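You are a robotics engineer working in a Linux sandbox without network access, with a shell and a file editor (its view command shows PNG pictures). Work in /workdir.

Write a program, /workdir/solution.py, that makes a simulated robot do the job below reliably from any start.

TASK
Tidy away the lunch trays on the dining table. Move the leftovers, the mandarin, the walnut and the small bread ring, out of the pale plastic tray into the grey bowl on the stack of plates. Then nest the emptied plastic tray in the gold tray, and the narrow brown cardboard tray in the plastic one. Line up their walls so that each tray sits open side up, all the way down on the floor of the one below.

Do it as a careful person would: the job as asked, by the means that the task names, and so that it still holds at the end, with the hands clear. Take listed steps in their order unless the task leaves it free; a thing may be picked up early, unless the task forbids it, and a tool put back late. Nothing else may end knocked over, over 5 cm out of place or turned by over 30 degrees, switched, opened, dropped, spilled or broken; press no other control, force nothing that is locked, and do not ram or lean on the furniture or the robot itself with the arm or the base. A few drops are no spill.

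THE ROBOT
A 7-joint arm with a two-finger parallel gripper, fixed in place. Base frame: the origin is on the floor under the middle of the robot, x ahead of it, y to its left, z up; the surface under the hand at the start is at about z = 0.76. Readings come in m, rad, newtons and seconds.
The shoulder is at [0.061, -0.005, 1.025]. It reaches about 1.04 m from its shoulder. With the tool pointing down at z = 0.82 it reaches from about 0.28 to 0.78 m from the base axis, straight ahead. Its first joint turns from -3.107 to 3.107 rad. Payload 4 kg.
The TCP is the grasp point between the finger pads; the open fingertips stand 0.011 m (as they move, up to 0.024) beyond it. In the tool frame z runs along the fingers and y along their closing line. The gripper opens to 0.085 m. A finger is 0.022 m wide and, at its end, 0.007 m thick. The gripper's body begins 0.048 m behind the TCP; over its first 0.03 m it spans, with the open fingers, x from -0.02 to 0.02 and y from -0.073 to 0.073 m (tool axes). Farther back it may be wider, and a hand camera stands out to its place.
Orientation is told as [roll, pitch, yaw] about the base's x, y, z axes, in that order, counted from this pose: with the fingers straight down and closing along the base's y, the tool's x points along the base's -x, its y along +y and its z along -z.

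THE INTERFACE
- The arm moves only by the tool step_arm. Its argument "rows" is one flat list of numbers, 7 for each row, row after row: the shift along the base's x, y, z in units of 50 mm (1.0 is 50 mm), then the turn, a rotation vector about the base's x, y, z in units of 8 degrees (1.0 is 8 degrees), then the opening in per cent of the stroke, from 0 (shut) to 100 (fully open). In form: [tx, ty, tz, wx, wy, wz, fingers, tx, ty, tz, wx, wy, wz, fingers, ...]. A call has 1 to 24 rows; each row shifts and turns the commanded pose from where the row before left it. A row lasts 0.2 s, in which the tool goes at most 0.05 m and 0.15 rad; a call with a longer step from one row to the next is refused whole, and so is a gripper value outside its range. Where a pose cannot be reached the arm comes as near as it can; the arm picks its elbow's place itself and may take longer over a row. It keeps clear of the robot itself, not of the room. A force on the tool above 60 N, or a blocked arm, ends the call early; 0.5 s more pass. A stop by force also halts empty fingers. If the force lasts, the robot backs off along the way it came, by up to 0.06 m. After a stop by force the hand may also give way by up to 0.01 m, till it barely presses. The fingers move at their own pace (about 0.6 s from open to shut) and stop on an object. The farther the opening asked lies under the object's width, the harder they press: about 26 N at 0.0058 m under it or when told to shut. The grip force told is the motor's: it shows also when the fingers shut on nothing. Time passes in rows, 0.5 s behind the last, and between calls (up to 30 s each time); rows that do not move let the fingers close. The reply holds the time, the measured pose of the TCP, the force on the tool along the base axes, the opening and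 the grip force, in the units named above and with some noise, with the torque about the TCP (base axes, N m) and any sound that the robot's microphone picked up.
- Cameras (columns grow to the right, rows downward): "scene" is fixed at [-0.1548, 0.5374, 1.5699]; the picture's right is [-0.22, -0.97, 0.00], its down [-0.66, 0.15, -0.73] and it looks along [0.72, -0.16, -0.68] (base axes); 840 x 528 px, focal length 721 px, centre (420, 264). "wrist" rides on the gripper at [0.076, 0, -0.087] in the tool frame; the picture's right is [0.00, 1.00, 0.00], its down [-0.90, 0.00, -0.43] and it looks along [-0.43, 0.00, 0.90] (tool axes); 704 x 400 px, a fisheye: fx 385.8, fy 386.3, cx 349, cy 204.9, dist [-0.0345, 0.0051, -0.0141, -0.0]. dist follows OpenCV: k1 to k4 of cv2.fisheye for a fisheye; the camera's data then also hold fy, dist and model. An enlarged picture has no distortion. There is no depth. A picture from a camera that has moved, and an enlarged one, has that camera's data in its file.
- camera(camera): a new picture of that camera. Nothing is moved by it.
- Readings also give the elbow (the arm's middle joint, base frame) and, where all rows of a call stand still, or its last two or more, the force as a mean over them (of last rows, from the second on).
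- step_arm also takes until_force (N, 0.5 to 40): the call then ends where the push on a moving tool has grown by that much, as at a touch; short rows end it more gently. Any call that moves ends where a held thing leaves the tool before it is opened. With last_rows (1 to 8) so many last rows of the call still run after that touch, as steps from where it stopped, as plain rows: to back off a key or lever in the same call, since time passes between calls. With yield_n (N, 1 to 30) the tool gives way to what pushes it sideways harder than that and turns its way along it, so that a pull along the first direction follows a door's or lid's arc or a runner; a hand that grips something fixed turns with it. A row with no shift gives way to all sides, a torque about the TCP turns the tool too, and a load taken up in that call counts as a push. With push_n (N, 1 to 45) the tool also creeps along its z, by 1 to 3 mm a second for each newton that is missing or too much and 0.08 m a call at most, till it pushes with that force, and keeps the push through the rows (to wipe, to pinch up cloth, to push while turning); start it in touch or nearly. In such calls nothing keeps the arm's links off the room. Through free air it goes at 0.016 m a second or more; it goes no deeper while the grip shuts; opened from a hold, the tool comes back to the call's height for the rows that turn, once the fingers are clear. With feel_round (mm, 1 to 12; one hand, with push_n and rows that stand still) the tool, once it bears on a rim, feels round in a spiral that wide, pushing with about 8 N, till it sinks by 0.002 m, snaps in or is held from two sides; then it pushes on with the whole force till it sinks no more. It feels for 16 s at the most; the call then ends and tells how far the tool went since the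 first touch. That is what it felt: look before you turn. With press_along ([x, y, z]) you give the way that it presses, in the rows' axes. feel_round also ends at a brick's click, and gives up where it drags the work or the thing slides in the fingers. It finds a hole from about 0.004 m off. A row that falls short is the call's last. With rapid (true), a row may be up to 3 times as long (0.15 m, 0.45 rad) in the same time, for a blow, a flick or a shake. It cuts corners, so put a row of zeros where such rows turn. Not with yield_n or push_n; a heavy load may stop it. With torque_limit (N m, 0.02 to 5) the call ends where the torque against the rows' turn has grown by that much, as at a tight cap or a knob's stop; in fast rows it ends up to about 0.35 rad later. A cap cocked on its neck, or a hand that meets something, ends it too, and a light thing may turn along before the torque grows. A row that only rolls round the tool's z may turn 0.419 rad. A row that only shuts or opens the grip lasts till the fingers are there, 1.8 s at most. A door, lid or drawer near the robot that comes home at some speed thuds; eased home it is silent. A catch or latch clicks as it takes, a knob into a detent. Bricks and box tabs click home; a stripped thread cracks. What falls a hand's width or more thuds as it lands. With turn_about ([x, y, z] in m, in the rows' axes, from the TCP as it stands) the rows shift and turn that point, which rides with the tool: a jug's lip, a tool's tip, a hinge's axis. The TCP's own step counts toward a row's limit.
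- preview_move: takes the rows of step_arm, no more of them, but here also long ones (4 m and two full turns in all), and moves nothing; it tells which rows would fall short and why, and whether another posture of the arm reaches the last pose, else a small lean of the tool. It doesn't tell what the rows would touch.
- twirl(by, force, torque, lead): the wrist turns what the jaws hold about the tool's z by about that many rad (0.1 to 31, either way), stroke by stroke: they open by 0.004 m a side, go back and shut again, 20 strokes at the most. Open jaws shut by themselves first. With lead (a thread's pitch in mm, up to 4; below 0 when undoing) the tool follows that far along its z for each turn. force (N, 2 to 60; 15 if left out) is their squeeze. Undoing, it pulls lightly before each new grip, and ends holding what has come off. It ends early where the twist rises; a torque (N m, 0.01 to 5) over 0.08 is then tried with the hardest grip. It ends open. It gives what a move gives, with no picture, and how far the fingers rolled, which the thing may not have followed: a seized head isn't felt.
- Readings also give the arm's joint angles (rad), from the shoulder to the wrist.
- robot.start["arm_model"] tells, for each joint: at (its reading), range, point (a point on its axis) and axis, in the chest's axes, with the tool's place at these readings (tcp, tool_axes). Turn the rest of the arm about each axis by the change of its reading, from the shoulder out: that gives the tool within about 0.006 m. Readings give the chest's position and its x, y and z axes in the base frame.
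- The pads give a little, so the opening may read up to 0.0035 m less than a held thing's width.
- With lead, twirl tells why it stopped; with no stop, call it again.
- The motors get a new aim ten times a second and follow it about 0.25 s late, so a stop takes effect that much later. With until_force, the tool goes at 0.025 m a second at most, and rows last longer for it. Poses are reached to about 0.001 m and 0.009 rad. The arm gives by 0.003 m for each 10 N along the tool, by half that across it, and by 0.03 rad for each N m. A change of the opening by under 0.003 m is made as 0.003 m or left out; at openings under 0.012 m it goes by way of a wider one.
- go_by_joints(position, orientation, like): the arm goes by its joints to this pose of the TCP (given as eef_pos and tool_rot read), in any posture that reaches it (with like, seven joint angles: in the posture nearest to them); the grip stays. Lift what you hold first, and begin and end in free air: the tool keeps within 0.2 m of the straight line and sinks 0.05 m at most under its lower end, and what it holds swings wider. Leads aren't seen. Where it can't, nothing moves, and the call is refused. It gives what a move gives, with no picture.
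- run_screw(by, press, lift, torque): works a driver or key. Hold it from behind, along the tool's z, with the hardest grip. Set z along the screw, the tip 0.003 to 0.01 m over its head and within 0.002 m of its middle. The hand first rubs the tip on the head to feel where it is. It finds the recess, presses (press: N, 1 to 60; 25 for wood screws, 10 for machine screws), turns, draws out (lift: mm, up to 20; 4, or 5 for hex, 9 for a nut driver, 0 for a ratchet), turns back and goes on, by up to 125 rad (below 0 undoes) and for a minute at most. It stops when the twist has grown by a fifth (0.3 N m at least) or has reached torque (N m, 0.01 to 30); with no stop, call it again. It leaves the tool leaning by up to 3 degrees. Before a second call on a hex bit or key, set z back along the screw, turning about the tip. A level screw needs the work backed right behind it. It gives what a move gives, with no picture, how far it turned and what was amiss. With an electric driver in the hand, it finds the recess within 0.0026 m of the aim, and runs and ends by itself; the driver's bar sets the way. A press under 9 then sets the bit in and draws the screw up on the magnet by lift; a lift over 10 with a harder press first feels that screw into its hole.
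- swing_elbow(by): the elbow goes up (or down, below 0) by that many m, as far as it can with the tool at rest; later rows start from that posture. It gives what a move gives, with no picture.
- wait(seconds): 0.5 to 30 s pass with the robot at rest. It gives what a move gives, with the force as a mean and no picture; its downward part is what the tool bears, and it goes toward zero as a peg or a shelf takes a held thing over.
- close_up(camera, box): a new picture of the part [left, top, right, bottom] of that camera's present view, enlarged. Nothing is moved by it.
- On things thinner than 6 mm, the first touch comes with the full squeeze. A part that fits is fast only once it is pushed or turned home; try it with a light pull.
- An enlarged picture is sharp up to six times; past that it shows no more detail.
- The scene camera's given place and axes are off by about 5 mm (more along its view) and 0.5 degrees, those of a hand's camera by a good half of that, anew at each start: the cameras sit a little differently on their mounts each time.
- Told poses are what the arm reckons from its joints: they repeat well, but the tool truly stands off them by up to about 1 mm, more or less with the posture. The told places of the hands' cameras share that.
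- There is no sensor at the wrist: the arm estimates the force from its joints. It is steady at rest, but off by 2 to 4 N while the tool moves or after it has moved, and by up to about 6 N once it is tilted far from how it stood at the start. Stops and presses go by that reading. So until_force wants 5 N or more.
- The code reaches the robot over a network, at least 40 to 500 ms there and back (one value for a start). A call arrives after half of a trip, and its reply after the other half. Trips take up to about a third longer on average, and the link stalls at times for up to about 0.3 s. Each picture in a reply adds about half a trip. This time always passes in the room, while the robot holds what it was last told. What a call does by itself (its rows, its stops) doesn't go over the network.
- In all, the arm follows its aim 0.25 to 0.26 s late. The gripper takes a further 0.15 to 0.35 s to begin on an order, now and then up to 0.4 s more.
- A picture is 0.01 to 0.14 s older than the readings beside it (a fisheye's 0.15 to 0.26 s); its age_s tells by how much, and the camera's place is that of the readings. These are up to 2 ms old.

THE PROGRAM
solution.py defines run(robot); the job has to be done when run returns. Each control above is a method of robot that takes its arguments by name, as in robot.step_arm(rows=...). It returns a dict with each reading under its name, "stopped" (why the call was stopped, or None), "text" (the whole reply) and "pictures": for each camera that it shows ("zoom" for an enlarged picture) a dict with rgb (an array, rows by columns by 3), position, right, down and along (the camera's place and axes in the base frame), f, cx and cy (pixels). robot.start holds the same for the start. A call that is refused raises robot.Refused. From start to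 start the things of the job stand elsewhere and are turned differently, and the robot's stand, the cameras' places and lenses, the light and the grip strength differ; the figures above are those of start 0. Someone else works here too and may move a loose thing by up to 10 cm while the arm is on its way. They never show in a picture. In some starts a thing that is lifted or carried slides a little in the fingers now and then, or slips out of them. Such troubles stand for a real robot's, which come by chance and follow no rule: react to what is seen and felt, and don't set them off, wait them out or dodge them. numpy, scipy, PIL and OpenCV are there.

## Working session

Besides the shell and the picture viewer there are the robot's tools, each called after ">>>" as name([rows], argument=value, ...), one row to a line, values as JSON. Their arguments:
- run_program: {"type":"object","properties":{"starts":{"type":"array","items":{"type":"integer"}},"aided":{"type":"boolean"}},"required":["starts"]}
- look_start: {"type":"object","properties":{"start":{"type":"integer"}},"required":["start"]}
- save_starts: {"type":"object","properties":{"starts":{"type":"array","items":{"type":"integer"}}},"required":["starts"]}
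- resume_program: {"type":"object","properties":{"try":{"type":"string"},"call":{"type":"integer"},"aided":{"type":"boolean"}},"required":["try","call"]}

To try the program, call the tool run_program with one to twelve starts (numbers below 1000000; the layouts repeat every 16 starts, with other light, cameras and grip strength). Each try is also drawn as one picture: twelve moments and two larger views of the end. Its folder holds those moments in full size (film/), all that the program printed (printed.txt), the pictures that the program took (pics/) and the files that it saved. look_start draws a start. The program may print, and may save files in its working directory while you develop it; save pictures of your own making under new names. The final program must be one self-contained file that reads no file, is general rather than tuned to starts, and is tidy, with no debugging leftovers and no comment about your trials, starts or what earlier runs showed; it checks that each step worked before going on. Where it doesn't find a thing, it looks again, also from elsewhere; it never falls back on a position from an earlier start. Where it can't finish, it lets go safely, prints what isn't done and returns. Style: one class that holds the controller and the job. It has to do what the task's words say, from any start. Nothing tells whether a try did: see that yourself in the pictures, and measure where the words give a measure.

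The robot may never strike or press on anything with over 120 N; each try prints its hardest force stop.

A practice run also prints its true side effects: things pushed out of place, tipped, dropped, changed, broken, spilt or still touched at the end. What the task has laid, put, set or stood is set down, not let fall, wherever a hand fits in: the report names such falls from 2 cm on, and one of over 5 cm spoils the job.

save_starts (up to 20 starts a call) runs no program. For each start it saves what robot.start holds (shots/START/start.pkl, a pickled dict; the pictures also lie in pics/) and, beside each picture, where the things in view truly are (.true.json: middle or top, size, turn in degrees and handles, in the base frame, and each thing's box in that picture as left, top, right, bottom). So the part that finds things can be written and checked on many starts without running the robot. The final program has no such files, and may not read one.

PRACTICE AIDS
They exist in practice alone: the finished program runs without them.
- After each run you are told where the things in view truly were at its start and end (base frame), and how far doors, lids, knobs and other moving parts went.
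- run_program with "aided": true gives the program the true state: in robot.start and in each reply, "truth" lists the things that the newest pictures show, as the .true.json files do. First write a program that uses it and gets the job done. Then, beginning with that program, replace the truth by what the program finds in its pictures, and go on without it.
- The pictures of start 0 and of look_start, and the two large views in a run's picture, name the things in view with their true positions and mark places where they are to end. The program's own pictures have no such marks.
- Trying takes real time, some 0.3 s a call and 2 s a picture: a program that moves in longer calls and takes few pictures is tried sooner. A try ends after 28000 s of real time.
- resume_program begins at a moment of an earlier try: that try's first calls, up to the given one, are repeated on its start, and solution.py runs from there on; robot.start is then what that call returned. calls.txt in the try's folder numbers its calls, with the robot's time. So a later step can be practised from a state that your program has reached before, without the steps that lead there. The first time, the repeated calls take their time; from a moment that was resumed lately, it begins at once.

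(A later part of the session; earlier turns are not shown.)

View /workdir/dev/m.png

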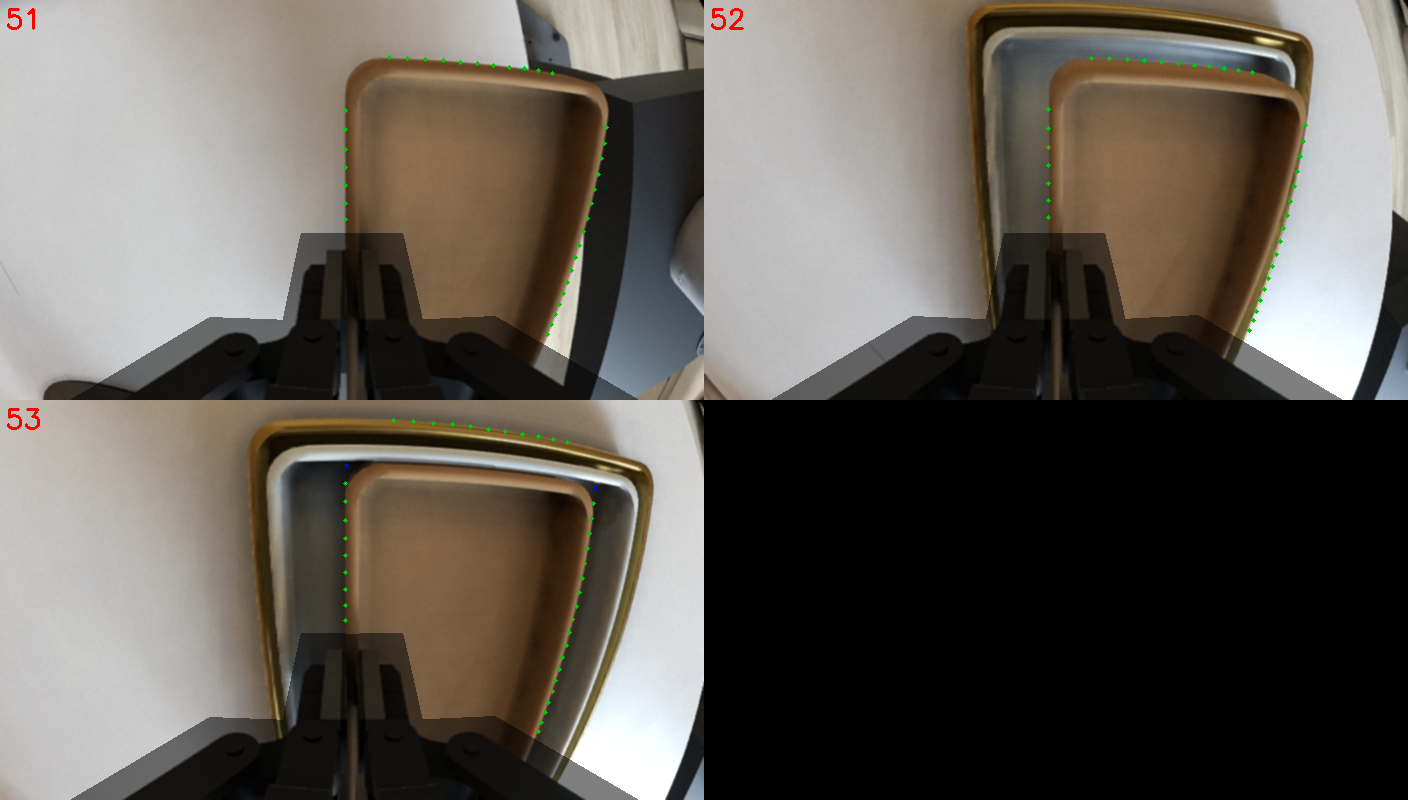

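```bash
cd /workdir && awk 'length>120{print FNR": "length}' src/main.py && wc -l src/main.py && sed -n 1,400p src/main.py
```

```text
345: 123
653: 124
1037: 121
1156: 126
1160 src/main.py
"""Tidy the lunch trays: the leftovers into the bowl, then the three trays into one another.

Poses are 4 x 4 matrices in the base frame. The pose of a tray or a dish lies in the middle of its rim,
that of a leftover in its centre; x runs along the length and z up.
"""
from collections import namedtuple
from contextlib import suppress
from itertools import product
from types import SimpleNamespace

import cv2
import numpy as np
from scipy import ndimage
from scipy.optimize import least_squares
from scipy.spatial.transform import Rotation

# support: the share of its edges that a picture has to bear out.
Tray = namedtuple("Tray", "name length width height support")
# squeeze: how far under its width the jaws close. symmetry: how many equal grips there are in a full turn.
Leftover = namedtuple("Leftover", "name length width height squeeze symmetry")
Dish = namedtuple("Dish", "name radius rim_z")

TABLE_Z = 0.76
WALL = 0.004                # thickness of the trays' walls and floors
CORNER = 0.010              # radius of their corners
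GOLD = Tray("gold tray", 0.220, 0.150, 0.020, 0.5)
PLASTIC = Tray("plastic tray", 0.200, 0.125, 0.025, 0.45)
CARDBOARD = Tray("cardboard tray", 0.190, 0.080, 0.022, 0.61)
TRAYS = (GOLD, PLASTIC, CARDBOARD)
BELOW = {PLASTIC: GOLD, CARDBOARD: PLASTIC}

MANDARIN = Leftover("mandarin", 0.056, 0.056, 0.044, 0.0045, 36)
WALNUT = Leftover("walnut", 0.038, 0.031, 0.027, 0.0055, 2)
RING = Leftover("bread ring", 0.045, 0.045, 0.011, 0.0029, 6)
LEFTOVERS = (MANDARIN, WALNUT, RING)

BOWL = Dish("bowl", 0.078, TABLE_Z + 0.078)
PLATES = Dish("stack of plates", 0.1035, TABLE_Z + 0.028)       # the rim is that of the top plate
MAT_RADIUS = 0.199
# The upper surfaces of the dishes, as (distance from the axis, height above the table).
CUTS = {BOWL: np.array([(0, 0.018), (0.036, 0.018), (0.047, 0.023), (0.057, 0.033), (0.068, 0.050), (0.078, 0.078),
                        (0.082, 0.078), (0.0821, 0)]),
        PLATES: np.array([(0.083, 0.012), (0.102, 0.029), (0.105, 0.029), (0.1051, 0.008), (0.115, 0.008),
                          (0.138, 0.025), (0.141, 0.025), (0.1411, 0.004), (MAT_RADIUS, 0.004), (0.2, 0)])}
BERTHS = {MANDARIN: (0.026, 0), WALNUT: (-0.018, 0.024), RING: (-0.021, -0.021)}    # side by side in the bowl

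STROKE = 0.085
DOWN = np.diag([1.0, -1.0, -1.0])           # tool axes with the fingers down and the camera towards +x
TOLD_ZERO = np.diag([-1.0, 1.0, -1.0])      # tool axes where the robot tells roll, pitch and yaw as zero
MAX_TWIST = 2.7                             # of the wrist, from the camera facing away from the robot
RELEASE = 0.007                             # how far the jaws open to let a leftover go
TOUCH = 7.5                                 # the force that ends a careful move
CARRY_Z = TABLE_Z + 0.045                   # underside of a carried thing: low, so that a slip does little harm
CLEAR_Z = TABLE_Z + 0.16                    # the empty hand crosses the table above this
SWEEP_Z = TABLE_Z + 0.31                    # the empty hand is above even the tall ornaments
PINCH_FROM_END = 0.072                      # a tray pinched here has its end right under the hand camera
SPOT_SCORE = 0.35                           # the least score of a template that counts as a sighting
ATTEMPTS = 6


# ---------------------------------------------------------------------------------------- geometry

def wrap(angle):
    return (angle + np.pi) % (2 * np.pi) - np.pi


def turn(x=0.0, y=0.0, z=0.0):
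    return Rotation.from_rotvec([x, y, z]).as_matrix()


def rotvec(rotation):
    return Rotation.from_matrix(rotation).as_rotvec()


def frame(position=(0, 0, 0), rotation=np.eye(3)):
    pose = np.eye(4)
    pose[:3, :3], pose[:3, 3] = rotation, position
    return pose


def nudge(six):
    return frame(six[:3], turn(*six[3:]))


def raised(pose, height):
    return frame((0, 0, height)) @ pose


def backed(tool, length):
    """A tool pose drawn back along its fingers."""
    return tool @ frame((0, 0, -length))


def carried(pose, points):
    return np.asarray(points) @ pose[:3, :3].T + pose[:3, 3]


def heading(pose):
    """The direction of the x axis about the vertical, for an upright or a downward frame."""
    up = np.sign(pose[2, 2])
    return np.arctan2(pose[1, 0] - up * pose[0, 1], pose[0, 0] + up * pose[1, 1])


def levelled(pose, height):
    return frame((*pose[:2, 3], height), turn(z=heading(pose)))


def distance(first, second):
    """The distance between two poses as seen from above."""
    return np.linalg.norm(first[:2, 3] - second[:2, 3])


def close(first, second, shift, angle):
    return (np.linalg.norm(first[:3, 3] - second[:3, 3]) < shift
            and np.linalg.norm(rotvec(first[:3, :3].T @ second[:3, :3])) < angle)


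def along_sight(view, pose, height):
    """The pose moved along the view's line of sight to that height."""
    eye = view.pose[:3, 3]
    return frame(eye + (pose[:3, 3] - eye) * (height - eye[2]) / (pose[2, 3] - eye[2]), pose[:3, :3])


def grid(xs, ys, zs):
    return np.array(list(product(xs, ys, zs)))


def outside_outline(tray, x, y):
    """How far points lie outside a tray's outline, in its own frame; negative inside."""
    dx, dy = np.abs(x) - tray.length / 2 + CORNER, np.abs(y) - tray.width / 2 + CORNER
    return np.hypot(np.maximum(dx, 0), np.maximum(dy, 0)) + np.minimum(np.maximum(dx, dy), 0) - CORNER


def body_points(thing):
    """The corners of a tray, or points all over a leftover, in its own frame."""
    if thing in TRAYS:
        return grid((-0.5, 0.5), (-0.5, 0.5), (-1, 0)) * (thing.length, thing.width, thing.height)
    azimuth, latitude, _ = grid(np.radians(range(0, 360, 20)), np.radians((-90, -65, -45, -25, 0, 45)), (0,)).T
    ball = np.c_[np.cos(azimuth) * np.cos(latitude), np.sin(azimuth) * np.cos(latitude), np.sin(latitude)]
    tube = thing.height / 2 if thing is RING else thing.width / 2
    core = np.c_[np.cos(azimuth), np.sin(azimuth), 0 * azimuth] * (thing.length / 2 - tube, thing.width / 2 - tube, 0)
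    return core + ball * (tube, tube, thing.height / 2)


def tip_reach(opening):
    """How far the fingertips stand beyond the TCP: they swing forward as they close."""
    return np.sqrt(0.057 ** 2 - (opening / 2 - 0.006) ** 2) - 0.0327


def hand_points(*openings):
    """Points on the underside of the fingers, the gripper's body and the camera, in the tool frame."""
    parts = [grid((-0.02, 0.02), (0, 0.025, 0.05, 0.073), (-0.048,)), grid((0.06, 0.1), (0, 0.04), (-0.06,))]
    for opening in openings:
        for outward, back in ((0, 0), (0.007, 0), (0.013, 0.018), (0.021, 0.036), (0.033, 0.048)):
            parts.append(grid(np.linspace(-0.011, 0.011, 5), (opening / 2 + outward,), (tip_reach(opening) - back,)))
    half = np.concatenate(parts)
    return np.r_[half, half * (1, -1, 1)]


def ground(places, points):
    """The height of the table, or of the highest known thing, at each point."""
    height = np.full(points.shape[:-1], TABLE_Z)
    for thing, pose in places.items():
        x, y = np.moveaxis((points[..., :2] - pose[:2, 3]) @ np.linalg.inv(pose[:2, :2]).T, -1, 0)
        if thing in CUTS:
            top = TABLE_Z + np.interp(np.hypot(x, y), *CUTS[thing].T)
        elif thing in TRAYS:
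            out, rim = outside_outline(thing, x, y), pose[2, 3] + pose[2, 0] * x + pose[2, 1] * y
            top = np.select([out > 0, out > -WALL], [0, rim], rim - thing.height + WALL)
        else:
            within = np.maximum(1 - (2 * x / thing.length) ** 2 - (2 * y / thing.width) ** 2, 0)
            top = np.where(within > 0, pose[2, 3] + thing.height / 2 * np.sqrt(within), 0)
        height = np.maximum(height, top)
    return height


def overlap(places, points, margin):
    """How far the points have to rise to clear everything, with that margin to the sides."""
    angles = np.radians(range(0, 360, 60))
    around = points[:, None] + margin * np.c_[np.cos(angles), np.sin(angles), 0 * angles]
    return (ground(places, around) - around[..., 2]).max()


def intrusion(bowl, points):
    """How far the points have to move out from the bowl's axis to clear its overhanging wall."""
    radii, heights = CUTS[BOWL][1:6].T
    wall = np.interp(points[:, 2] - TABLE_Z, heights, radii) + 0.008
    low = points[:, 2] < BOWL.rim_z + 0.015
    return (wall - np.linalg.norm(points[:, :2] - bowl[:2, 3], axis=1)).max(initial=0, where=low)


# ---------------------------------------------------------------------------------------- pictures

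def make_view(picture, mount=np.eye(4)):
    """A picture with its colours scaled so that white is 1, its camera, and a mask of what is in sight."""
    rgb = picture["rgb"].astype(np.float32)
    colours = cv2.resize(rgb, None, fx=0.125, fy=0.125, interpolation=cv2.INTER_AREA).reshape(-1, 3) + 1
    cast = np.abs(np.log(colours[:, 0] / colours[:, 2]))
    greys = colours[cast <= max(0.4, cast.min())]
    lightness = greys.sum(1)
    white = np.median(greys[lightness >= np.percentile(lightness, 70)], axis=0)
    axes = Rotation.from_matrix(np.array([picture["right"], picture["down"], picture["along"]]).T).as_matrix()
    return SimpleNamespace(rgb=cv2.GaussianBlur(rgb / white, (0, 0), 0.6), seen=np.ones(rgb.shape[:2], np.float32),
                           pose=frame(picture["position"], axes) @ mount, dist=picture.get("dist"),
                           focal=np.array([picture["f"], picture.get("fy", picture["f"])]),
                           centre=np.array([picture["cx"], picture["cy"]]) - 0.5)


def project(view, points):
    local = carried(np.linalg.inv(view.pose), points)
    if view.dist is None:
        return local[..., :2] / np.maximum(local[..., 2:], 1e-3) * view.focal + view.centre
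    radius = np.maximum(np.hypot(local[..., 0], local[..., 1]), 1e-9)
    angle = np.minimum(np.arctan2(radius, local[..., 2]), 1.3)
    bent = angle * np.polyval([*view.dist[::-1], 1.0], angle ** 2)
    return local[..., :2] * (bent / radius)[..., None] * view.focal + view.centre


def altered(view, **changes):
    return SimpleNamespace(**{**vars(view), **changes})


def hide(view, pose, corners):
    """A copy of the view in which the convex body with these corners counts as unseen."""
    edges = corners[:, None, None] + np.linspace(0, 1, 9)[:, None] * (corners[None, :, None] - corners[:, None, None])
    hull = cv2.convexHull(project(view, carried(pose, edges.reshape(-1, 3))).astype(np.int32))
    return altered(view, seen=cv2.fillConvexPoly(view.seen.copy(), hull, 0.0))


def hide_fingers(view, tool, opening):
    pad, tip = opening / 2, tip_reach(opening)
    finger = grid((-0.014, 0.014), (pad - 0.003, pad + 0.015), (tip + 0.002, tip - 0.06))
    links = np.r_[grid((-0.018, 0.018), (pad, pad + 0.032), (tip - 0.046,)), grid((-0.018, 0.018), (0, 0.07), (-0.07,))]
    for corners, side in product((finger, links), (-1, 1)):
        view = hide(view, tool, corners * (1, side, 1))
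    return view


def sample(view, points):
    """The colours at a two-dimensional array of points, and where they are in sight."""
    pixels = project(view, points).astype(np.float32)
    rgb, seen = (cv2.remap(layer, pixels, None, cv2.INTER_LINEAR) for layer in (view.rgb, view.seen))
    return rgb, seen > 0.99


def ramp(value, low, high):
    """-1 at low, 1 at high."""
    return np.clip(2 * (value - low) / (high - low) - 1, -1, 1)


def top_view(view, centre, reach, cell):
    """The picture laid flat on the level plane through centre, as maps of lightness and hue."""
    steps = np.arange(-round(reach / cell), round(reach / cell) + 1) * cell
    points = np.stack([*np.meshgrid(steps, steps), np.zeros((len(steps),) * 2)], -1) + centre
    rgb, seen = sample(view, points)
    red, green, blue = np.moveaxis(np.log(rgb + 0.06), -1, 0)
    return SimpleNamespace(points=points, cell=cell, seen=seen, light=(red + green + blue) / 3, warm=red - blue,
                           red=red - green, yellow=2 * green - red - blue)


def ridges(top, width):
    """How much lighter each place is than its surroundings."""
    seen = top.seen.astype(np.float32)
    around = [cv2.GaussianBlur(layer, (0, 0), width / top.cell) for layer in (top.light * seen, seen)]
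    return top.light - around[0] / np.maximum(around[1], 1e-3)


def match(top, layers, outline, size, angles=(0.0,), allowed=True):
    """The pose at which a template scores best, or None if it scores too little. Each layer is
    (map, weight, band): the map's mean is taken where outline(x, y) lies within the band."""
    steps = np.arange(-round(size / top.cell), round(size / top.cell) + 1) * top.cell
    x, y = np.meshgrid(steps, steps)
    best, pose = SPOT_SCORE, None
    for angle in angles:
        out = outline(x * np.cos(angle) + y * np.sin(angle), y * np.cos(angle) - x * np.sin(angle))
        score = 0
        for values, weight, (low, high) in layers:
            band = ((out >= low) & (out <= high)).astype(np.float32)
            score = score + cv2.filter2D((values * top.seen).astype(np.float32), -1, weight * band / band.sum(),
                                         borderType=cv2.BORDER_CONSTANT)
        score = np.where(allowed, score, -1.0)
        peak = np.unravel_index(score.argmax(), score.shape)
        if score[peak] > best:
            best, pose = score[peak], frame(top.points[peak], turn(z=angle))
    return pose


# ---------------------------------------------------------------------------------------- the dishes

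def spot_mat(view, centre, reach):
    """The rough pose of the bowl, from the dark round mat that its plates stand on, or None."""
    top = top_view(view, (*centre[:2], TABLE_Z + 0.004), reach + MAT_RADIUS, 0.005)
    dark, plain = ramp(top.light, -0.4, -0.8), ramp(np.abs(top.warm), 0.6, 0.4)
    layers = [(np.minimum(dark, plain), 0.6, (-0.04, -0.005)), (np.minimum(-dark, plain), 0.4, (0.005, 0.03))]
    pose = match(top, layers, lambda x, y: np.hypot(x, y) - MAT_RADIUS, MAT_RADIUS + 0.03)
    return None if pose is None else levelled(pose, BOWL.rim_z)


def spot_dish(view, dish, centre, reach):
    """The pose of a dish, from the light line of its rim, or None."""
    top = top_view(view, (*centre[:2], dish.rim_z), reach + dish.radius + 0.01, 0.001)
    rim = ramp(ndimage.maximum_filter(ridges(top, 0.002), 3), 0.0, 0.2)
    layers = [(rim, 0.5, (-0.001, 0.001)), (rim, -0.5, (-0.012, -0.005))]
    return match(top, layers, lambda x, y: np.hypot(x, y) - dish.radius, dish.radius + 0.002,
                 allowed=np.linalg.norm(top.points[..., :2] - centre[:2], axis=-1) <= reach)


# ---------------------------------------------------------------------------------------- the leftovers

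def leftover_colour(top, item):
    """How well each place has the leftover's colour, from -1 to 1."""
    tests = {MANDARIN: [(top.warm, 0.6, 0.9), (top.red, 0.34, 0.46)],
             WALNUT: [(top.warm, 0.20, 0.45), (top.red, 0.10, 0.20), (top.red, 0.52, 0.40), (top.yellow, 0.28, 0.16)],
             RING: [(top.warm, 0.30, 0.60), (top.red, 0.52, 0.40), (top.yellow, 0.06, 0.18), (top.yellow, 0.60, 0.45)]}
    return np.min([ramp(*test) for test in tests[item]], axis=0)


def spot_leftover(view, item, centre, reach):
    """The pose of a leftover that lies at about the height of centre, or None."""
    radius = (item.length + item.width) / 4
    top = top_view(view, centre, reach + radius + 0.012, 0.002)
    colour = leftover_colour(top, item)
    spill = np.maximum(colour, 0)
    layers = [(colour, 1.0, (-0.009 if item is RING else -radius, -0.003)), (spill, -1.0, (0.005, 0.012))]
    if item is RING:
        layers.append((spill, -1.0, (-radius, 0.005 - radius)))
    allowed = np.linalg.norm(top.points - centre, axis=-1) <= reach
    for _ in range(10):
        rough = match(top, layers, lambda x, y: np.hypot(x, y) - radius, radius + 0.012, allowed=allowed)
        if rough is None:
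            break
        pose = outline_leftover(view, item, rough)
        if pose is not None:
            return pose
        allowed &= np.linalg.norm(top.points - rough[:3, 3], axis=-1) > radius
    return None


def sight_leftover(view, item, centre, reach):
    """Like spot_leftover, but the ring may also lie aslant, as it does where it leans on something."""
    pose = spot_leftover(view, item, centre, reach)
    for bearing in np.radians(range(0, 360, 60)) if item is RING else ():
        if pose is None:
            plane = frame(centre, turn(z=bearing) @ turn(y=0.55))
            pose = spot_leftover(altered(view, pose=np.linalg.inv(plane) @ view.pose), item, np.zeros(3), min(reach, 0.06))
            pose = None if pose is None else along_sight(view, frame(carried(plane, pose[:3, 3])), centre[2])
    return pose


def outline_leftover(view, item, pose):
    """The pose from the leftover's outline, with y the way in which it is narrowest; None where no outline
    of its size is seen."""
    radius = (item.length + item.width) / 4
    flattening = np.array([1, 1, item.height / 2 / radius])
    angles = np.radians(range(0, 360, 5))
    waves = np.array([np.ones_like(angles), *(wave(k * angles) for k in (1, 2, 3) for wave in (np.cos, np.sin))]).T
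    spokes = waves[:, 1:3]
    stiffness = np.array([0.1, 0.1, 0.1, 1, 1, 2, 2] if item is WALNUT else [0.1, 0.1, 0.1, 6, 6, 9, 9])
    radii = np.arange(0.6 * radius, radius + 0.012, 0.00025)
    for _ in range(3):
        centre = pose[:3, 3]
        facing = Rotation.align_vectors([(view.pose[:3, 3] - centre) / flattening], [(0, 0, 1)])[0].as_matrix()
        axes = facing.T[:2] * flattening
        rgb, seen = sample(view, centre + radii[:, None] * (spokes @ axes)[:, None])
        fall = -ndimage.gaussian_filter1d(np.log((rgb[..., 0] + 0.06) / (rgb[..., 2] + 0.06)), 3.0, order=1)
        fall *= ndimage.minimum_filter1d(seen, 17)
        found, weights = radii[fall.argmax(1)], np.clip(fall.max(1) / 0.025, 0, 1) ** 2
        shape = least_squares(lambda c: np.r_[weights * (radius + waves @ c - found), stiffness * c], np.zeros(7),
                              loss="soft_l1", f_scale=0.001).x
        pose = along_sight(view, frame(centre + shape[1:3] @ axes), centre[2])
    outline = radius + waves @ shape
    borne_out = (np.abs(outline - found) < 0.0015) & (weights > 0.5)
    if borne_out.mean() < 0.5 or abs(shape[0]) > 0.25 * radius:
        return None
    widths = np.ptp((outline[:, None] * spokes) @ spokes.T, axis=0)
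    return pose @ frame(rotation=turn(z=angles[widths.argmin()] - np.pi / 2))


# ---------------------------------------------------------------------------------------- the trays

def spot_tray(view, tray, centre, reach):
    """The rough pose of a tray whose rim lies at the height of centre, or None."""
    sunk = 0.0 if tray is PLASTIC else tray.height / 2
    size = np.hypot(tray.length, tray.width) / 2 + 0.02
    top = top_view(view, np.subtract(centre, (0, 0, sunk)), reach + size, 0.002 if reach < 0.3 else 0.003)
    pale = np.minimum(ramp(top.warm, 0.40, 0.20), ramp(top.light, -1.1, -0.7))
    if tray is PLASTIC:
        rim = ramp(ridges(top, 0.005), -0.07, 0.07)
        layers = [(rim, 0.45, (-WALL, 0)), (rim, -0.25, (-0.012, -0.007)), (pale, 0.3, (-0.05, 0))]
    else:
        hue = ramp(top.yellow, 0.1, 0.3) if tray is GOLD else ramp(top.yellow, 0.4, 0.2)
        layers = [(np.minimum(ramp(top.warm, 0.3, 0.5), hue), 0.6, (-0.009, -0.001)), (pale, 0.4, (0.007, 0.018))]
    pose = match(top, layers, lambda x, y: outside_outline(tray, x, y), size, np.radians(range(-90, 90, 3)))
    return None if pose is None else raised(pose, sunk)


def rim_edges(view, tray, pose, reach):
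    """Points on the edges of a tray that the view shows, their outward normals, and how strongly the
    picture answers at each offset along the normal (1 is a clear edge)."""
    eye = carried(np.linalg.inv(pose), view.pose[:3, 3])
```

```bash
cd /workdir && sed -n 400,780p src/main.py
```

```text
    eye = carried(np.linalg.inv(pose), view.pose[:3, 3])
    half = np.array([tray.length, tray.width]) / 2
    edges = []
    for axis, side in product((0, 1), (-1, 1)):
        normal, along = side * np.eye(3)[axis], np.eye(3)[1 - axis]
        lines = [(0.0003, -0.0003 if eye @ normal < half[axis] else WALL - tray.height, 1)]
        if tray is PLASTIC:
            lines.append((WALL - 0.0003, -0.0003, -1))
        stretch = half[1 - axis] - CORNER - 0.003
        for (inset, height, falling), place in product(lines, np.linspace(-stretch, stretch, round(stretch / 0.0025))):
            edges.append([*(normal * (half[axis] - inset) + along * place + (0, 0, height)), *normal, *along, falling])
    points, normals, alongs, falling = np.split(np.array(edges), (3, 6, 9), axis=1)
    offsets = np.arange(-reach - 0.002, reach + 0.00201, 0.00025)
    across = points[:, None] + offsets[:, None] * normals[:, None]
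    rgb, seen = zip(*(sample(view, carried(pose, across + shift * alongs[:, None]))
                      for shift in np.linspace(-0.002, 0.002, 5)))
    red, _, blue = np.moveaxis(np.mean(rgb, 0), -1, 0)
    seen = ndimage.minimum_filter1d(np.all(seen, 0), 13)
    value = np.log(np.maximum(blue, 0.3)) / 0.05 if tray is PLASTIC else (red - blue) / 0.08
    answer = -7.0 * falling * ndimage.gaussian_filter1d(value, 2.0, order=1) * seen
    shown = seen[:, len(offsets) // 2]
    return points[shown], normals[shown], offsets[8:-8], answer[shown, 8:-8]


def slide_onto_edges(view, tray, pose):
    """The pose shifted and turned a little in its own plane to where most edges answer."""
    points, normals, offsets, answer = rim_edges(view, tray, pose, 0.020)
    answer = ndimage.gaussian_filter1d(np.tanh(np.maximum(answer, 0) / 2), 2.0)
    shifts = np.arange(-0.012, 0.0121, 0.001)
    moves = grid(shifts, shifts, np.radians(np.arange(-5, 5.1, 0.5)))
    levers = np.c_[normals[:, :2], np.cross(points, normals)[:, 2]]
    columns = np.clip(np.round((moves @ levers.T - offsets[0]) / 0.00025).astype(int), 0, len(offsets) - 1)
    x, y, angle = moves[answer[np.arange(len(points)), columns].sum(1).argmax()]
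    return pose @ frame((x, y, 0), turn(z=angle))


def sight_edges(view, tray, pose, reach):
    """The strongest answer near each edge point, as a ray in the camera's frame."""
    points, normals, offsets, answer = rim_edges(view, tray, pose, reach)
    peak = answer.argmax(1)
    strength = answer.max(1) * ((peak > 0) & (peak < len(offsets) - 1))
    rays = carried(np.linalg.inv(view.pose) @ pose, points + offsets[peak, None] * normals)
    return SimpleNamespace(points=points, normals=normals, rays=rays, weight=np.clip(strength - 0.5, 0, 1))


def edge_misses(sights, camera, pose):
    """How far each sighted edge lies from the model's, in the tray's plane."""
    local = np.linalg.inv(pose) @ camera
    rays = sights.rays @ local[:3, :3].T
    hits = local[:3, 3] + rays * ((sights.points[:, 2] - local[2, 3]) / rays[:, 2])[:, None]
    return ((hits - sights.points) * sights.normals).sum(1)


def fit_tray(views, tray, guess, spread, mount_spread=(0,) * 6, pivot=np.zeros(3)):
    """Fit a tray's edges to the views. The spreads say how far the six coordinates of the tray and of the
    camera's mount may be off; 0 holds one fixed. The count tells how many edge points the pictures bear
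    out; the fit is sound if both the long and the short walls have their share."""
    scale = np.array([*spread, *mount_spread])
    free, state = scale > 0, np.zeros(12)

    def unpack(values):
        state[free] = values * scale[free]
        return guess @ frame(pivot) @ nudge(state[:6]) @ frame(-pivot), nudge(state[6:])

    def misses(values):
        pose, mount = unpack(values)
        return np.concatenate([edge_misses(s, view.pose @ mount, pose) for s, view in zip(sights, views)])

    def residuals(values):
        scaled = misses(values) / (reach / 4)
        return np.r_[weights * np.sign(scaled) * np.sqrt(np.log1p(scaled ** 2)) * 0.5, values]

    values = np.zeros(free.sum())
    for reach in (0.007, 0.004, 0.0025, 0.0025):
        pose, mount = unpack(values)
        sights = [sight_edges(altered(view, pose=view.pose @ mount), tray, pose, reach) for view in views]
        weights = np.concatenate([s.weight for s in sights])
        values = least_squares(residuals, values, max_nfev=30).x
    tolerance = 0.0008 + 0.013 * np.concatenate([(s.rays ** 2).sum(1) for s in sights])
    borne_out = (np.abs(misses(values)) < tolerance) & (weights > 0.2)
    at_ends = np.concatenate([s.normals[:, 0] != 0 for s in sights])
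    support = min(borne_out[walls].sum() / max(walls.sum(), 9) for walls in (at_ends, ~at_ends))
    pose, mount = unpack(values)
    return SimpleNamespace(pose=pose, mount=mount, count=borne_out.sum(), support=support,
                           sound=support >= 0.35 and borne_out.mean() >= tray.support)


def measure_tray(view, tray, guesses, height_spread):
    """The fit of a tray that lies flat like one of the level guesses, or else is propped on another one's rim."""
    flat = max((fit_tray([view], tray, slide_onto_edges(view, tray, guess), (0.02, 0.02, height_spread, 0, 0, 0.1))
                for guess in guesses), key=lambda fit: fit.count)
    best, props = flat, ((0.018, 0, 0), (0.01, 1, 0), (0.01, -1, 0), (0.01, 0, 1), (0.01, 0, -1))
    for guess, (rise, along, across) in product(guesses, props if flat.support < 0.9 else ()):
        slant = frame(rotation=turn(x=across * 0.02 / tray.width, y=along * 0.02 / tray.length))
        start = slide_onto_edges(view, tray, along_sight(view, guess, guess[2, 3] + rise) @ slant)
        fit = fit_tray([view], tray, start, (0.02, 0.02, 0.006, 0.08, 0.06, 0.1))
        if fit.count > max(1.15 * flat.count, best.count) and fit.pose[2, 3] > guess[2, 3] + 0.005:
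            best = fit
    return best


def fit_held_tray(view, tray, tool, taken):
    """The fit of a pinched tray, which may have slid or swung between the pads since it was taken."""
    guess, pads = tool @ taken, np.array([*np.linalg.inv(taken)[:2, 3], -0.007])
    spread = (0.004, 0.0015, 0.002, 0.015, 0.06, 0.008)
    best = steady = fit_tray([view], tray, guess, spread, pivot=pads)
    slides = product((-0.008, 0, 0.008), (0, 0.006), (-0.12, 0, 0.12)) if steady.support < 0.9 else ()
    for along, drop, swing in slides:
        start = guess @ frame(pads + (along, 0, -drop), turn(y=swing)) @ frame(-pads)
        fit = fit_tray([view], tray, start, spread, pivot=pads)
        if fit.sound and fit.count > max(1.3 * steady.count * steady.sound, best.count * best.sound):
            best = fit
    return best


class LunchTrays:
    """The arm's controller, what it knows of the table, and the job.

    A step that goes wrong raises RuntimeError and is tried again; a thing that is nowhere to be seen
    raises LookupError.
    """

    def __init__(self, robot):
        self.robot = robot
        self.state = robot.start
        self.opening = STROKE
        self.mount = np.eye(4)      # correction of the hand camera's told place
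        self.calibrated = False
        self.places = {}            # the pose of each thing as last seen
        self.held = None            # the thing in the jaws
        self.in_hand = None         # its pose in the tool frame
        self.taken = None           # that pose as it was at first
        self.home = None            # where it may be put back
        self.failed = []            # tool poses at which the fingers got no hold
        model = robot.start["arm_model"]
        shoulder, elbow, wrist = np.array(model["point"])[[1, 3, 5]]
        self.shoulder = np.array(robot.start["chest position"]) + shoulder
        self.upper_arm, self.forearm = np.linalg.norm(elbow - shoulder), np.linalg.norm(wrist - elbow)
        self.hand = np.linalg.norm(np.array(model["tcp"]) - wrist)
        self.near, self.far = (abs(self.upper_arm + self.forearm * np.exp(1j * bend)) for bend in (2.45, 0.35))

    # ------------------------------------------------------------------------------------ reach

    def tool(self):
        return frame(self.state["eef_pos"], Rotation.from_euler("xyz", self.state["tool_rot"]).as_matrix() @ TOLD_ZERO)

    def wrist(self, pose):
        return pose[:3, 3] - self.hand * pose[:3, 2]

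    def azimuth(self, point):
        return np.arctan2(point[1] - self.shoulder[1], point[0] - self.shoulder[0])

    def twist(self, pose):
        return wrap(heading(pose) - self.azimuth(self.wrist(pose)))

    def excess(self, pose):
        """How far the wrist would be beyond its comfortable reach; negative if too near."""
        span = np.linalg.norm(self.wrist(pose) - self.shoulder)
        return span - np.clip(span, self.near, self.far)

    def within_reach(self, pose, slack=0.0):
        """The pose shifted level towards or away from the robot until the arm reaches it."""
        arm, excess = self.wrist(pose) - self.shoulder, self.excess(pose)
        shift = (excess - np.clip(excess, -slack, slack)) * arm[:2] * np.linalg.norm(arm) / (arm[:2] @ arm[:2])
        return frame((*-shift, 0)) @ pose

    def aimed(self, point, head, local, headroom=0.0):
        """The tool pose with that heading that has the point at local in its frame. It leans as little as
        lets the arm reach it, and the headroom above it too."""
        azimuth = self.azimuth(point)
        for lean in sorted(np.arange(-0.5, 0.7, 0.02), key=abs):
            rotation = turn(lean * np.sin(azimuth), -lean * np.cos(azimuth)) @ turn(z=head) @ DOWN
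            pose = frame(point - rotation @ local, rotation)
            if self.excess(pose) == 0 and self.excess(raised(pose, headroom)) == 0:
                return pose
        raise RuntimeError("the place is out of reach")

    def awkwardness(self, pose):
        """A cost for the wrist's twist, beyond its limit or far from the present one, and for having failed before."""
        twist = self.twist(pose)
        return (max(abs(twist) - MAX_TWIST, 0) + 0.0005 * abs(twist - self.twist(self.tool()))
                + 0.02 * sum(close(pose, other, 0.004, 0.12) for other in self.failed))

    # ------------------------------------------------------------------------------------ moving

    def unfold(self):
        """Bring the arm into the elbow-up posture that all later moves start from."""
        azimuth = self.azimuth(self.tool()[:3, 3])
        twist = np.clip(self.state["joint angles"][6], -2.3, 2.3)
        pose = self.station(azimuth, twist)
        arm = self.wrist(pose) - self.shoulder
        bend = np.arccos((arm @ arm - self.upper_arm ** 2 - self.forearm ** 2) / (2 * self.upper_arm * self.forearm))
        lean = np.arctan2(np.hypot(*arm[:2]), arm[2]) - np.angle(self.upper_arm + self.forearm * np.exp(1j * bend))
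        self.state = self.robot.go_by_joints(
            position=pose[:3, 3].tolist(),
            orientation=Rotation.from_matrix(pose[:3, :3] @ TOLD_ZERO).as_euler("xyz").tolist(),
            like=np.array([azimuth, lean, 0, bend, 0, np.pi - lean - bend, twist]).tolist())

    def station(self, azimuth, twist):
        """A tool pose high above the table."""
        position = self.shoulder[:2] + 0.45 * np.array([np.cos(azimuth), np.sin(azimuth)])
        return frame((*position, SWEEP_Z), turn(z=azimuth + twist) @ DOWN)

    def route(self, goal, step, floor):
        """Poses from here to the goal that take the TCP, or the held thing, along a straight line, no lower
        than floor(point). The wrist never turns through its limit."""
        pivot = self.in_hand[:3, 3] if self.held else np.zeros(3)

        def coordinates(pose):
            point, head = carried(pose, pivot), self.azimuth(self.wrist(pose)) + self.twist(pose)
            return np.array([*point, head - self.azimuth(point), *rotvec(turn(z=-head) @ pose[:3, :3] @ DOWN)])

        def between(share):
            point, (twist,), lean = np.split(first + share * (last - first), (3, 4))
            point[2] = point[2] if floor is None else floor(point)
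            rotation = turn(z=self.azimuth(point) + twist) @ turn(*lean) @ DOWN
            return self.within_reach(frame(point - rotation @ pivot, rotation), slack)

        start = self.tool()
        first, last = coordinates(start), coordinates(goal)
        slack = max(abs(self.excess(start)), abs(self.excess(goal)))
        for count in range(1, 200):
            shares = np.arange(1, count) / count
            path = [*map(between, shares - 0.08 * np.sin(2 * np.pi * shares)), goal]
            if all(close(a, b, step, min(0.145, 6 * step)) for a, b in zip([start, *path], path)):
                return path
        raise RuntimeError("there is no smooth way there")

    def follow(self, path, **options):
        """Run through the poses, one a row, and see that what is held stays so. False after a stop."""
        for first in range(0, len(path), 24):
            poses = [self.tool(), *path[first:first + 24]]
            rows = [[*(b[:3, 3] - a[:3, 3]) / 0.05, *rotvec(b[:3, :3] @ a[:3, :3].T) / np.radians(8),
                     100 * self.opening / STROKE] for a, b in zip(poses, poses[1:])]
            self.state = self.robot.step_arm(rows=np.ravel(rows).tolist(), **options)
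            self.check_hold()
            if self.state["stopped"]:
                return False
        return True

    def move(self, goal, step=0.04, floor=None):
        """Go to a pose through free air."""
        for _ in range(3):
            if self.follow(self.route(goal, step, floor)):
                if close(self.tool(), goal, 0.008, 0.04):
                    return
            elif "left the tool" not in self.state["stopped"]:
                break
        raise RuntimeError("the arm did not get where it was sent")

    def feel(self, goal, step=0.003):
        """Go slowly to a pose, or until something is touched. Returns how much higher the tool has ended."""
        for _ in range(3):
            if self.follow(self.route(goal, step, None), until_force=TOUCH) or "left the tool" not in self.state["stopped"]:
                break
        return self.tool()[2, 3] - goal[2, 3]

    def rise(self, height=CLEAR_Z):
        """Take the empty hand up, open it and bring a sagging elbow back to the top."""
        tool = self.tool()
        if tool[2, 3] < height - 0.01:
            self.move(self.within_reach(raised(tool, height - tool[2, 3])))
        self.opening = STROKE
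        if abs(self.state["joint angles"][2]) > 0.4:
            with suppress(self.robot.Refused):
                self.state = self.robot.swing_elbow(by=0.2)

    # ------------------------------------------------------------------------------------ holding

    def grip(self, opening):
        """Set the jaws. Returns how far something holds them open beyond that."""
        self.opening = opening
        self.follow([self.tool()])
        return self.state["finger_gap"] - opening

    def take(self, thing):
        self.held, self.home, self.failed = thing, self.places.pop(thing), []
        self.in_hand = self.taken = np.linalg.inv(self.tool()) @ self.home

    def held_pose(self):
        return self.tool() @ self.in_hand

    def underside(self):
        return carried(self.held_pose(), body_points(self.held))[:, 2].min()

    def holding_at(self, pose):
        """The tool pose that brings the held thing to this pose."""
        return pose @ np.linalg.inv(self.in_hand)

    def carry(self, goal):
        """Lift the held thing and take the tool to above the goal, low over the table and high over the bowl."""
        pivot, bowl = self.in_hand[:3, 3], self.places.get(BOWL)
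        hanging = carried(self.tool(), pivot)[2] - self.underside()

        def floor(point):
            from_bowl = np.inf if bowl is None else distance(frame(point), bowl) - self.held.length / 2
            return np.interp(from_bowl, (0.11, 0.17), (BOWL.rim_z + 0.016, CARRY_Z)) + hanging

        def at_height(tool):
            point = carried(tool, pivot)
            return raised(tool, floor(point) - point[2])

        self.move(at_height(self.tool()), 0.012)
        self.move(at_height(goal), 0.03, floor)

    def part(self):
        """Note that the held thing now rests below the hand."""
        thing, pose = self.held, self.held_pose()
        self.places[thing], self.held = levelled(pose, self.resting_height(thing, pose)), None
        return thing

    def check_hold(self):
        if self.held and self.state["finger_gap"] < self.opening + 0.0012:
            raise RuntimeError(f"the {self.part().name} slipped out of the fingers")

    def release(self, retreat):
        """Open the jaws just enough and draw them straight up."""
        thing = self.part()
        self.grip(0.012 if thing in TRAYS else self.state["finger_gap"] + RELEASE)
        self.move(raised(self.tool(), retreat), 0.012)

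    def let_go(self):
        """Put what is held back where it came from, or else down where it is, and take the hand clear."""
        with suppress(RuntimeError, self.robot.Refused):
            if self.held:
                self.carry(self.holding_at(levelled(self.home, self.home[2, 3])))
        with suppress(RuntimeError, self.robot.Refused):
            if self.held:
                self.feel(raised(self.tool(), TABLE_Z - self.underside()), 0.004)
                self.release(0.04)
        with suppress(RuntimeError, self.robot.Refused):
            self.rise()

    # ------------------------------------------------------------------------------------ finding

    def all_but(self, *things):
        return {thing: pose for thing, pose in self.places.items() if thing not in things}

    def look(self):
        picture = self.robot.camera(camera="wrist")["pictures"]["wrist"]
        return hide_fingers(make_view(picture, self.mount), self.tool(), self.state["finger_gap"])

    def look_at(self, pose, twist, height=0.17):
        point = pose[:3, 3]
        self.rise()
        self.move(self.aimed(point, self.azimuth(point) + np.clip(twist, -2.4, 2.4), (-0.025, 0, height)))
        return self.look()

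    def on_plates(self, pose):
        return BOWL in self.places and 0.06 < distance(pose, self.places[BOWL]) < 0.17

    def outward(self, pose):
        """The direction from the bowl to a pose."""
        x, y = pose[:2, 3] - self.places[BOWL][:2, 3]
        return np.arctan2(y, x)

    def outer_twist(self, pose):
        """The twist that has the camera look under the bowl's rim at this pose."""
        return wrap(self.outward(pose) - self.azimuth(pose[:3, 3]))

    def resting_height(self, thing, pose):
        """The height of a thing's pose if it rests at this place."""
        if thing is BOWL:
            return BOWL.rim_z
        if thing in LEFTOVERS:
            above = (*LEFTOVERS, BOWL) if self.on_plates(pose) else LEFTOVERS
            around = pose[:3, 3] + 0.007 * grid((-1, 0, 1), (-1, 0, 1), (0,))
            return np.median(ground(self.all_but(*above), around)) + thing.height / 2
        below = BELOW.get(thing)
        if below in self.places and distance(pose, self.places[below]) < 0.03:
            return self.resting_height(below, self.places[below]) - below.height + WALL + thing.height
        return TABLE_Z + thing.height

    def spot(self, view, thing, reach=0.8):
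        """The rough pose of a thing anywhere on the table before the robot, or None."""
        centre = np.array([0.5, 0.1, TABLE_Z])
        if thing is BOWL:
            return spot_mat(view, centre, reach)
        if thing in TRAYS:
            return spot_tray(view, thing, centre + (0, 0, thing.height), reach - 0.1)
        return spot_leftover(view, thing, centre + (0, 0, 0.008 + thing.height / 2), reach)
```

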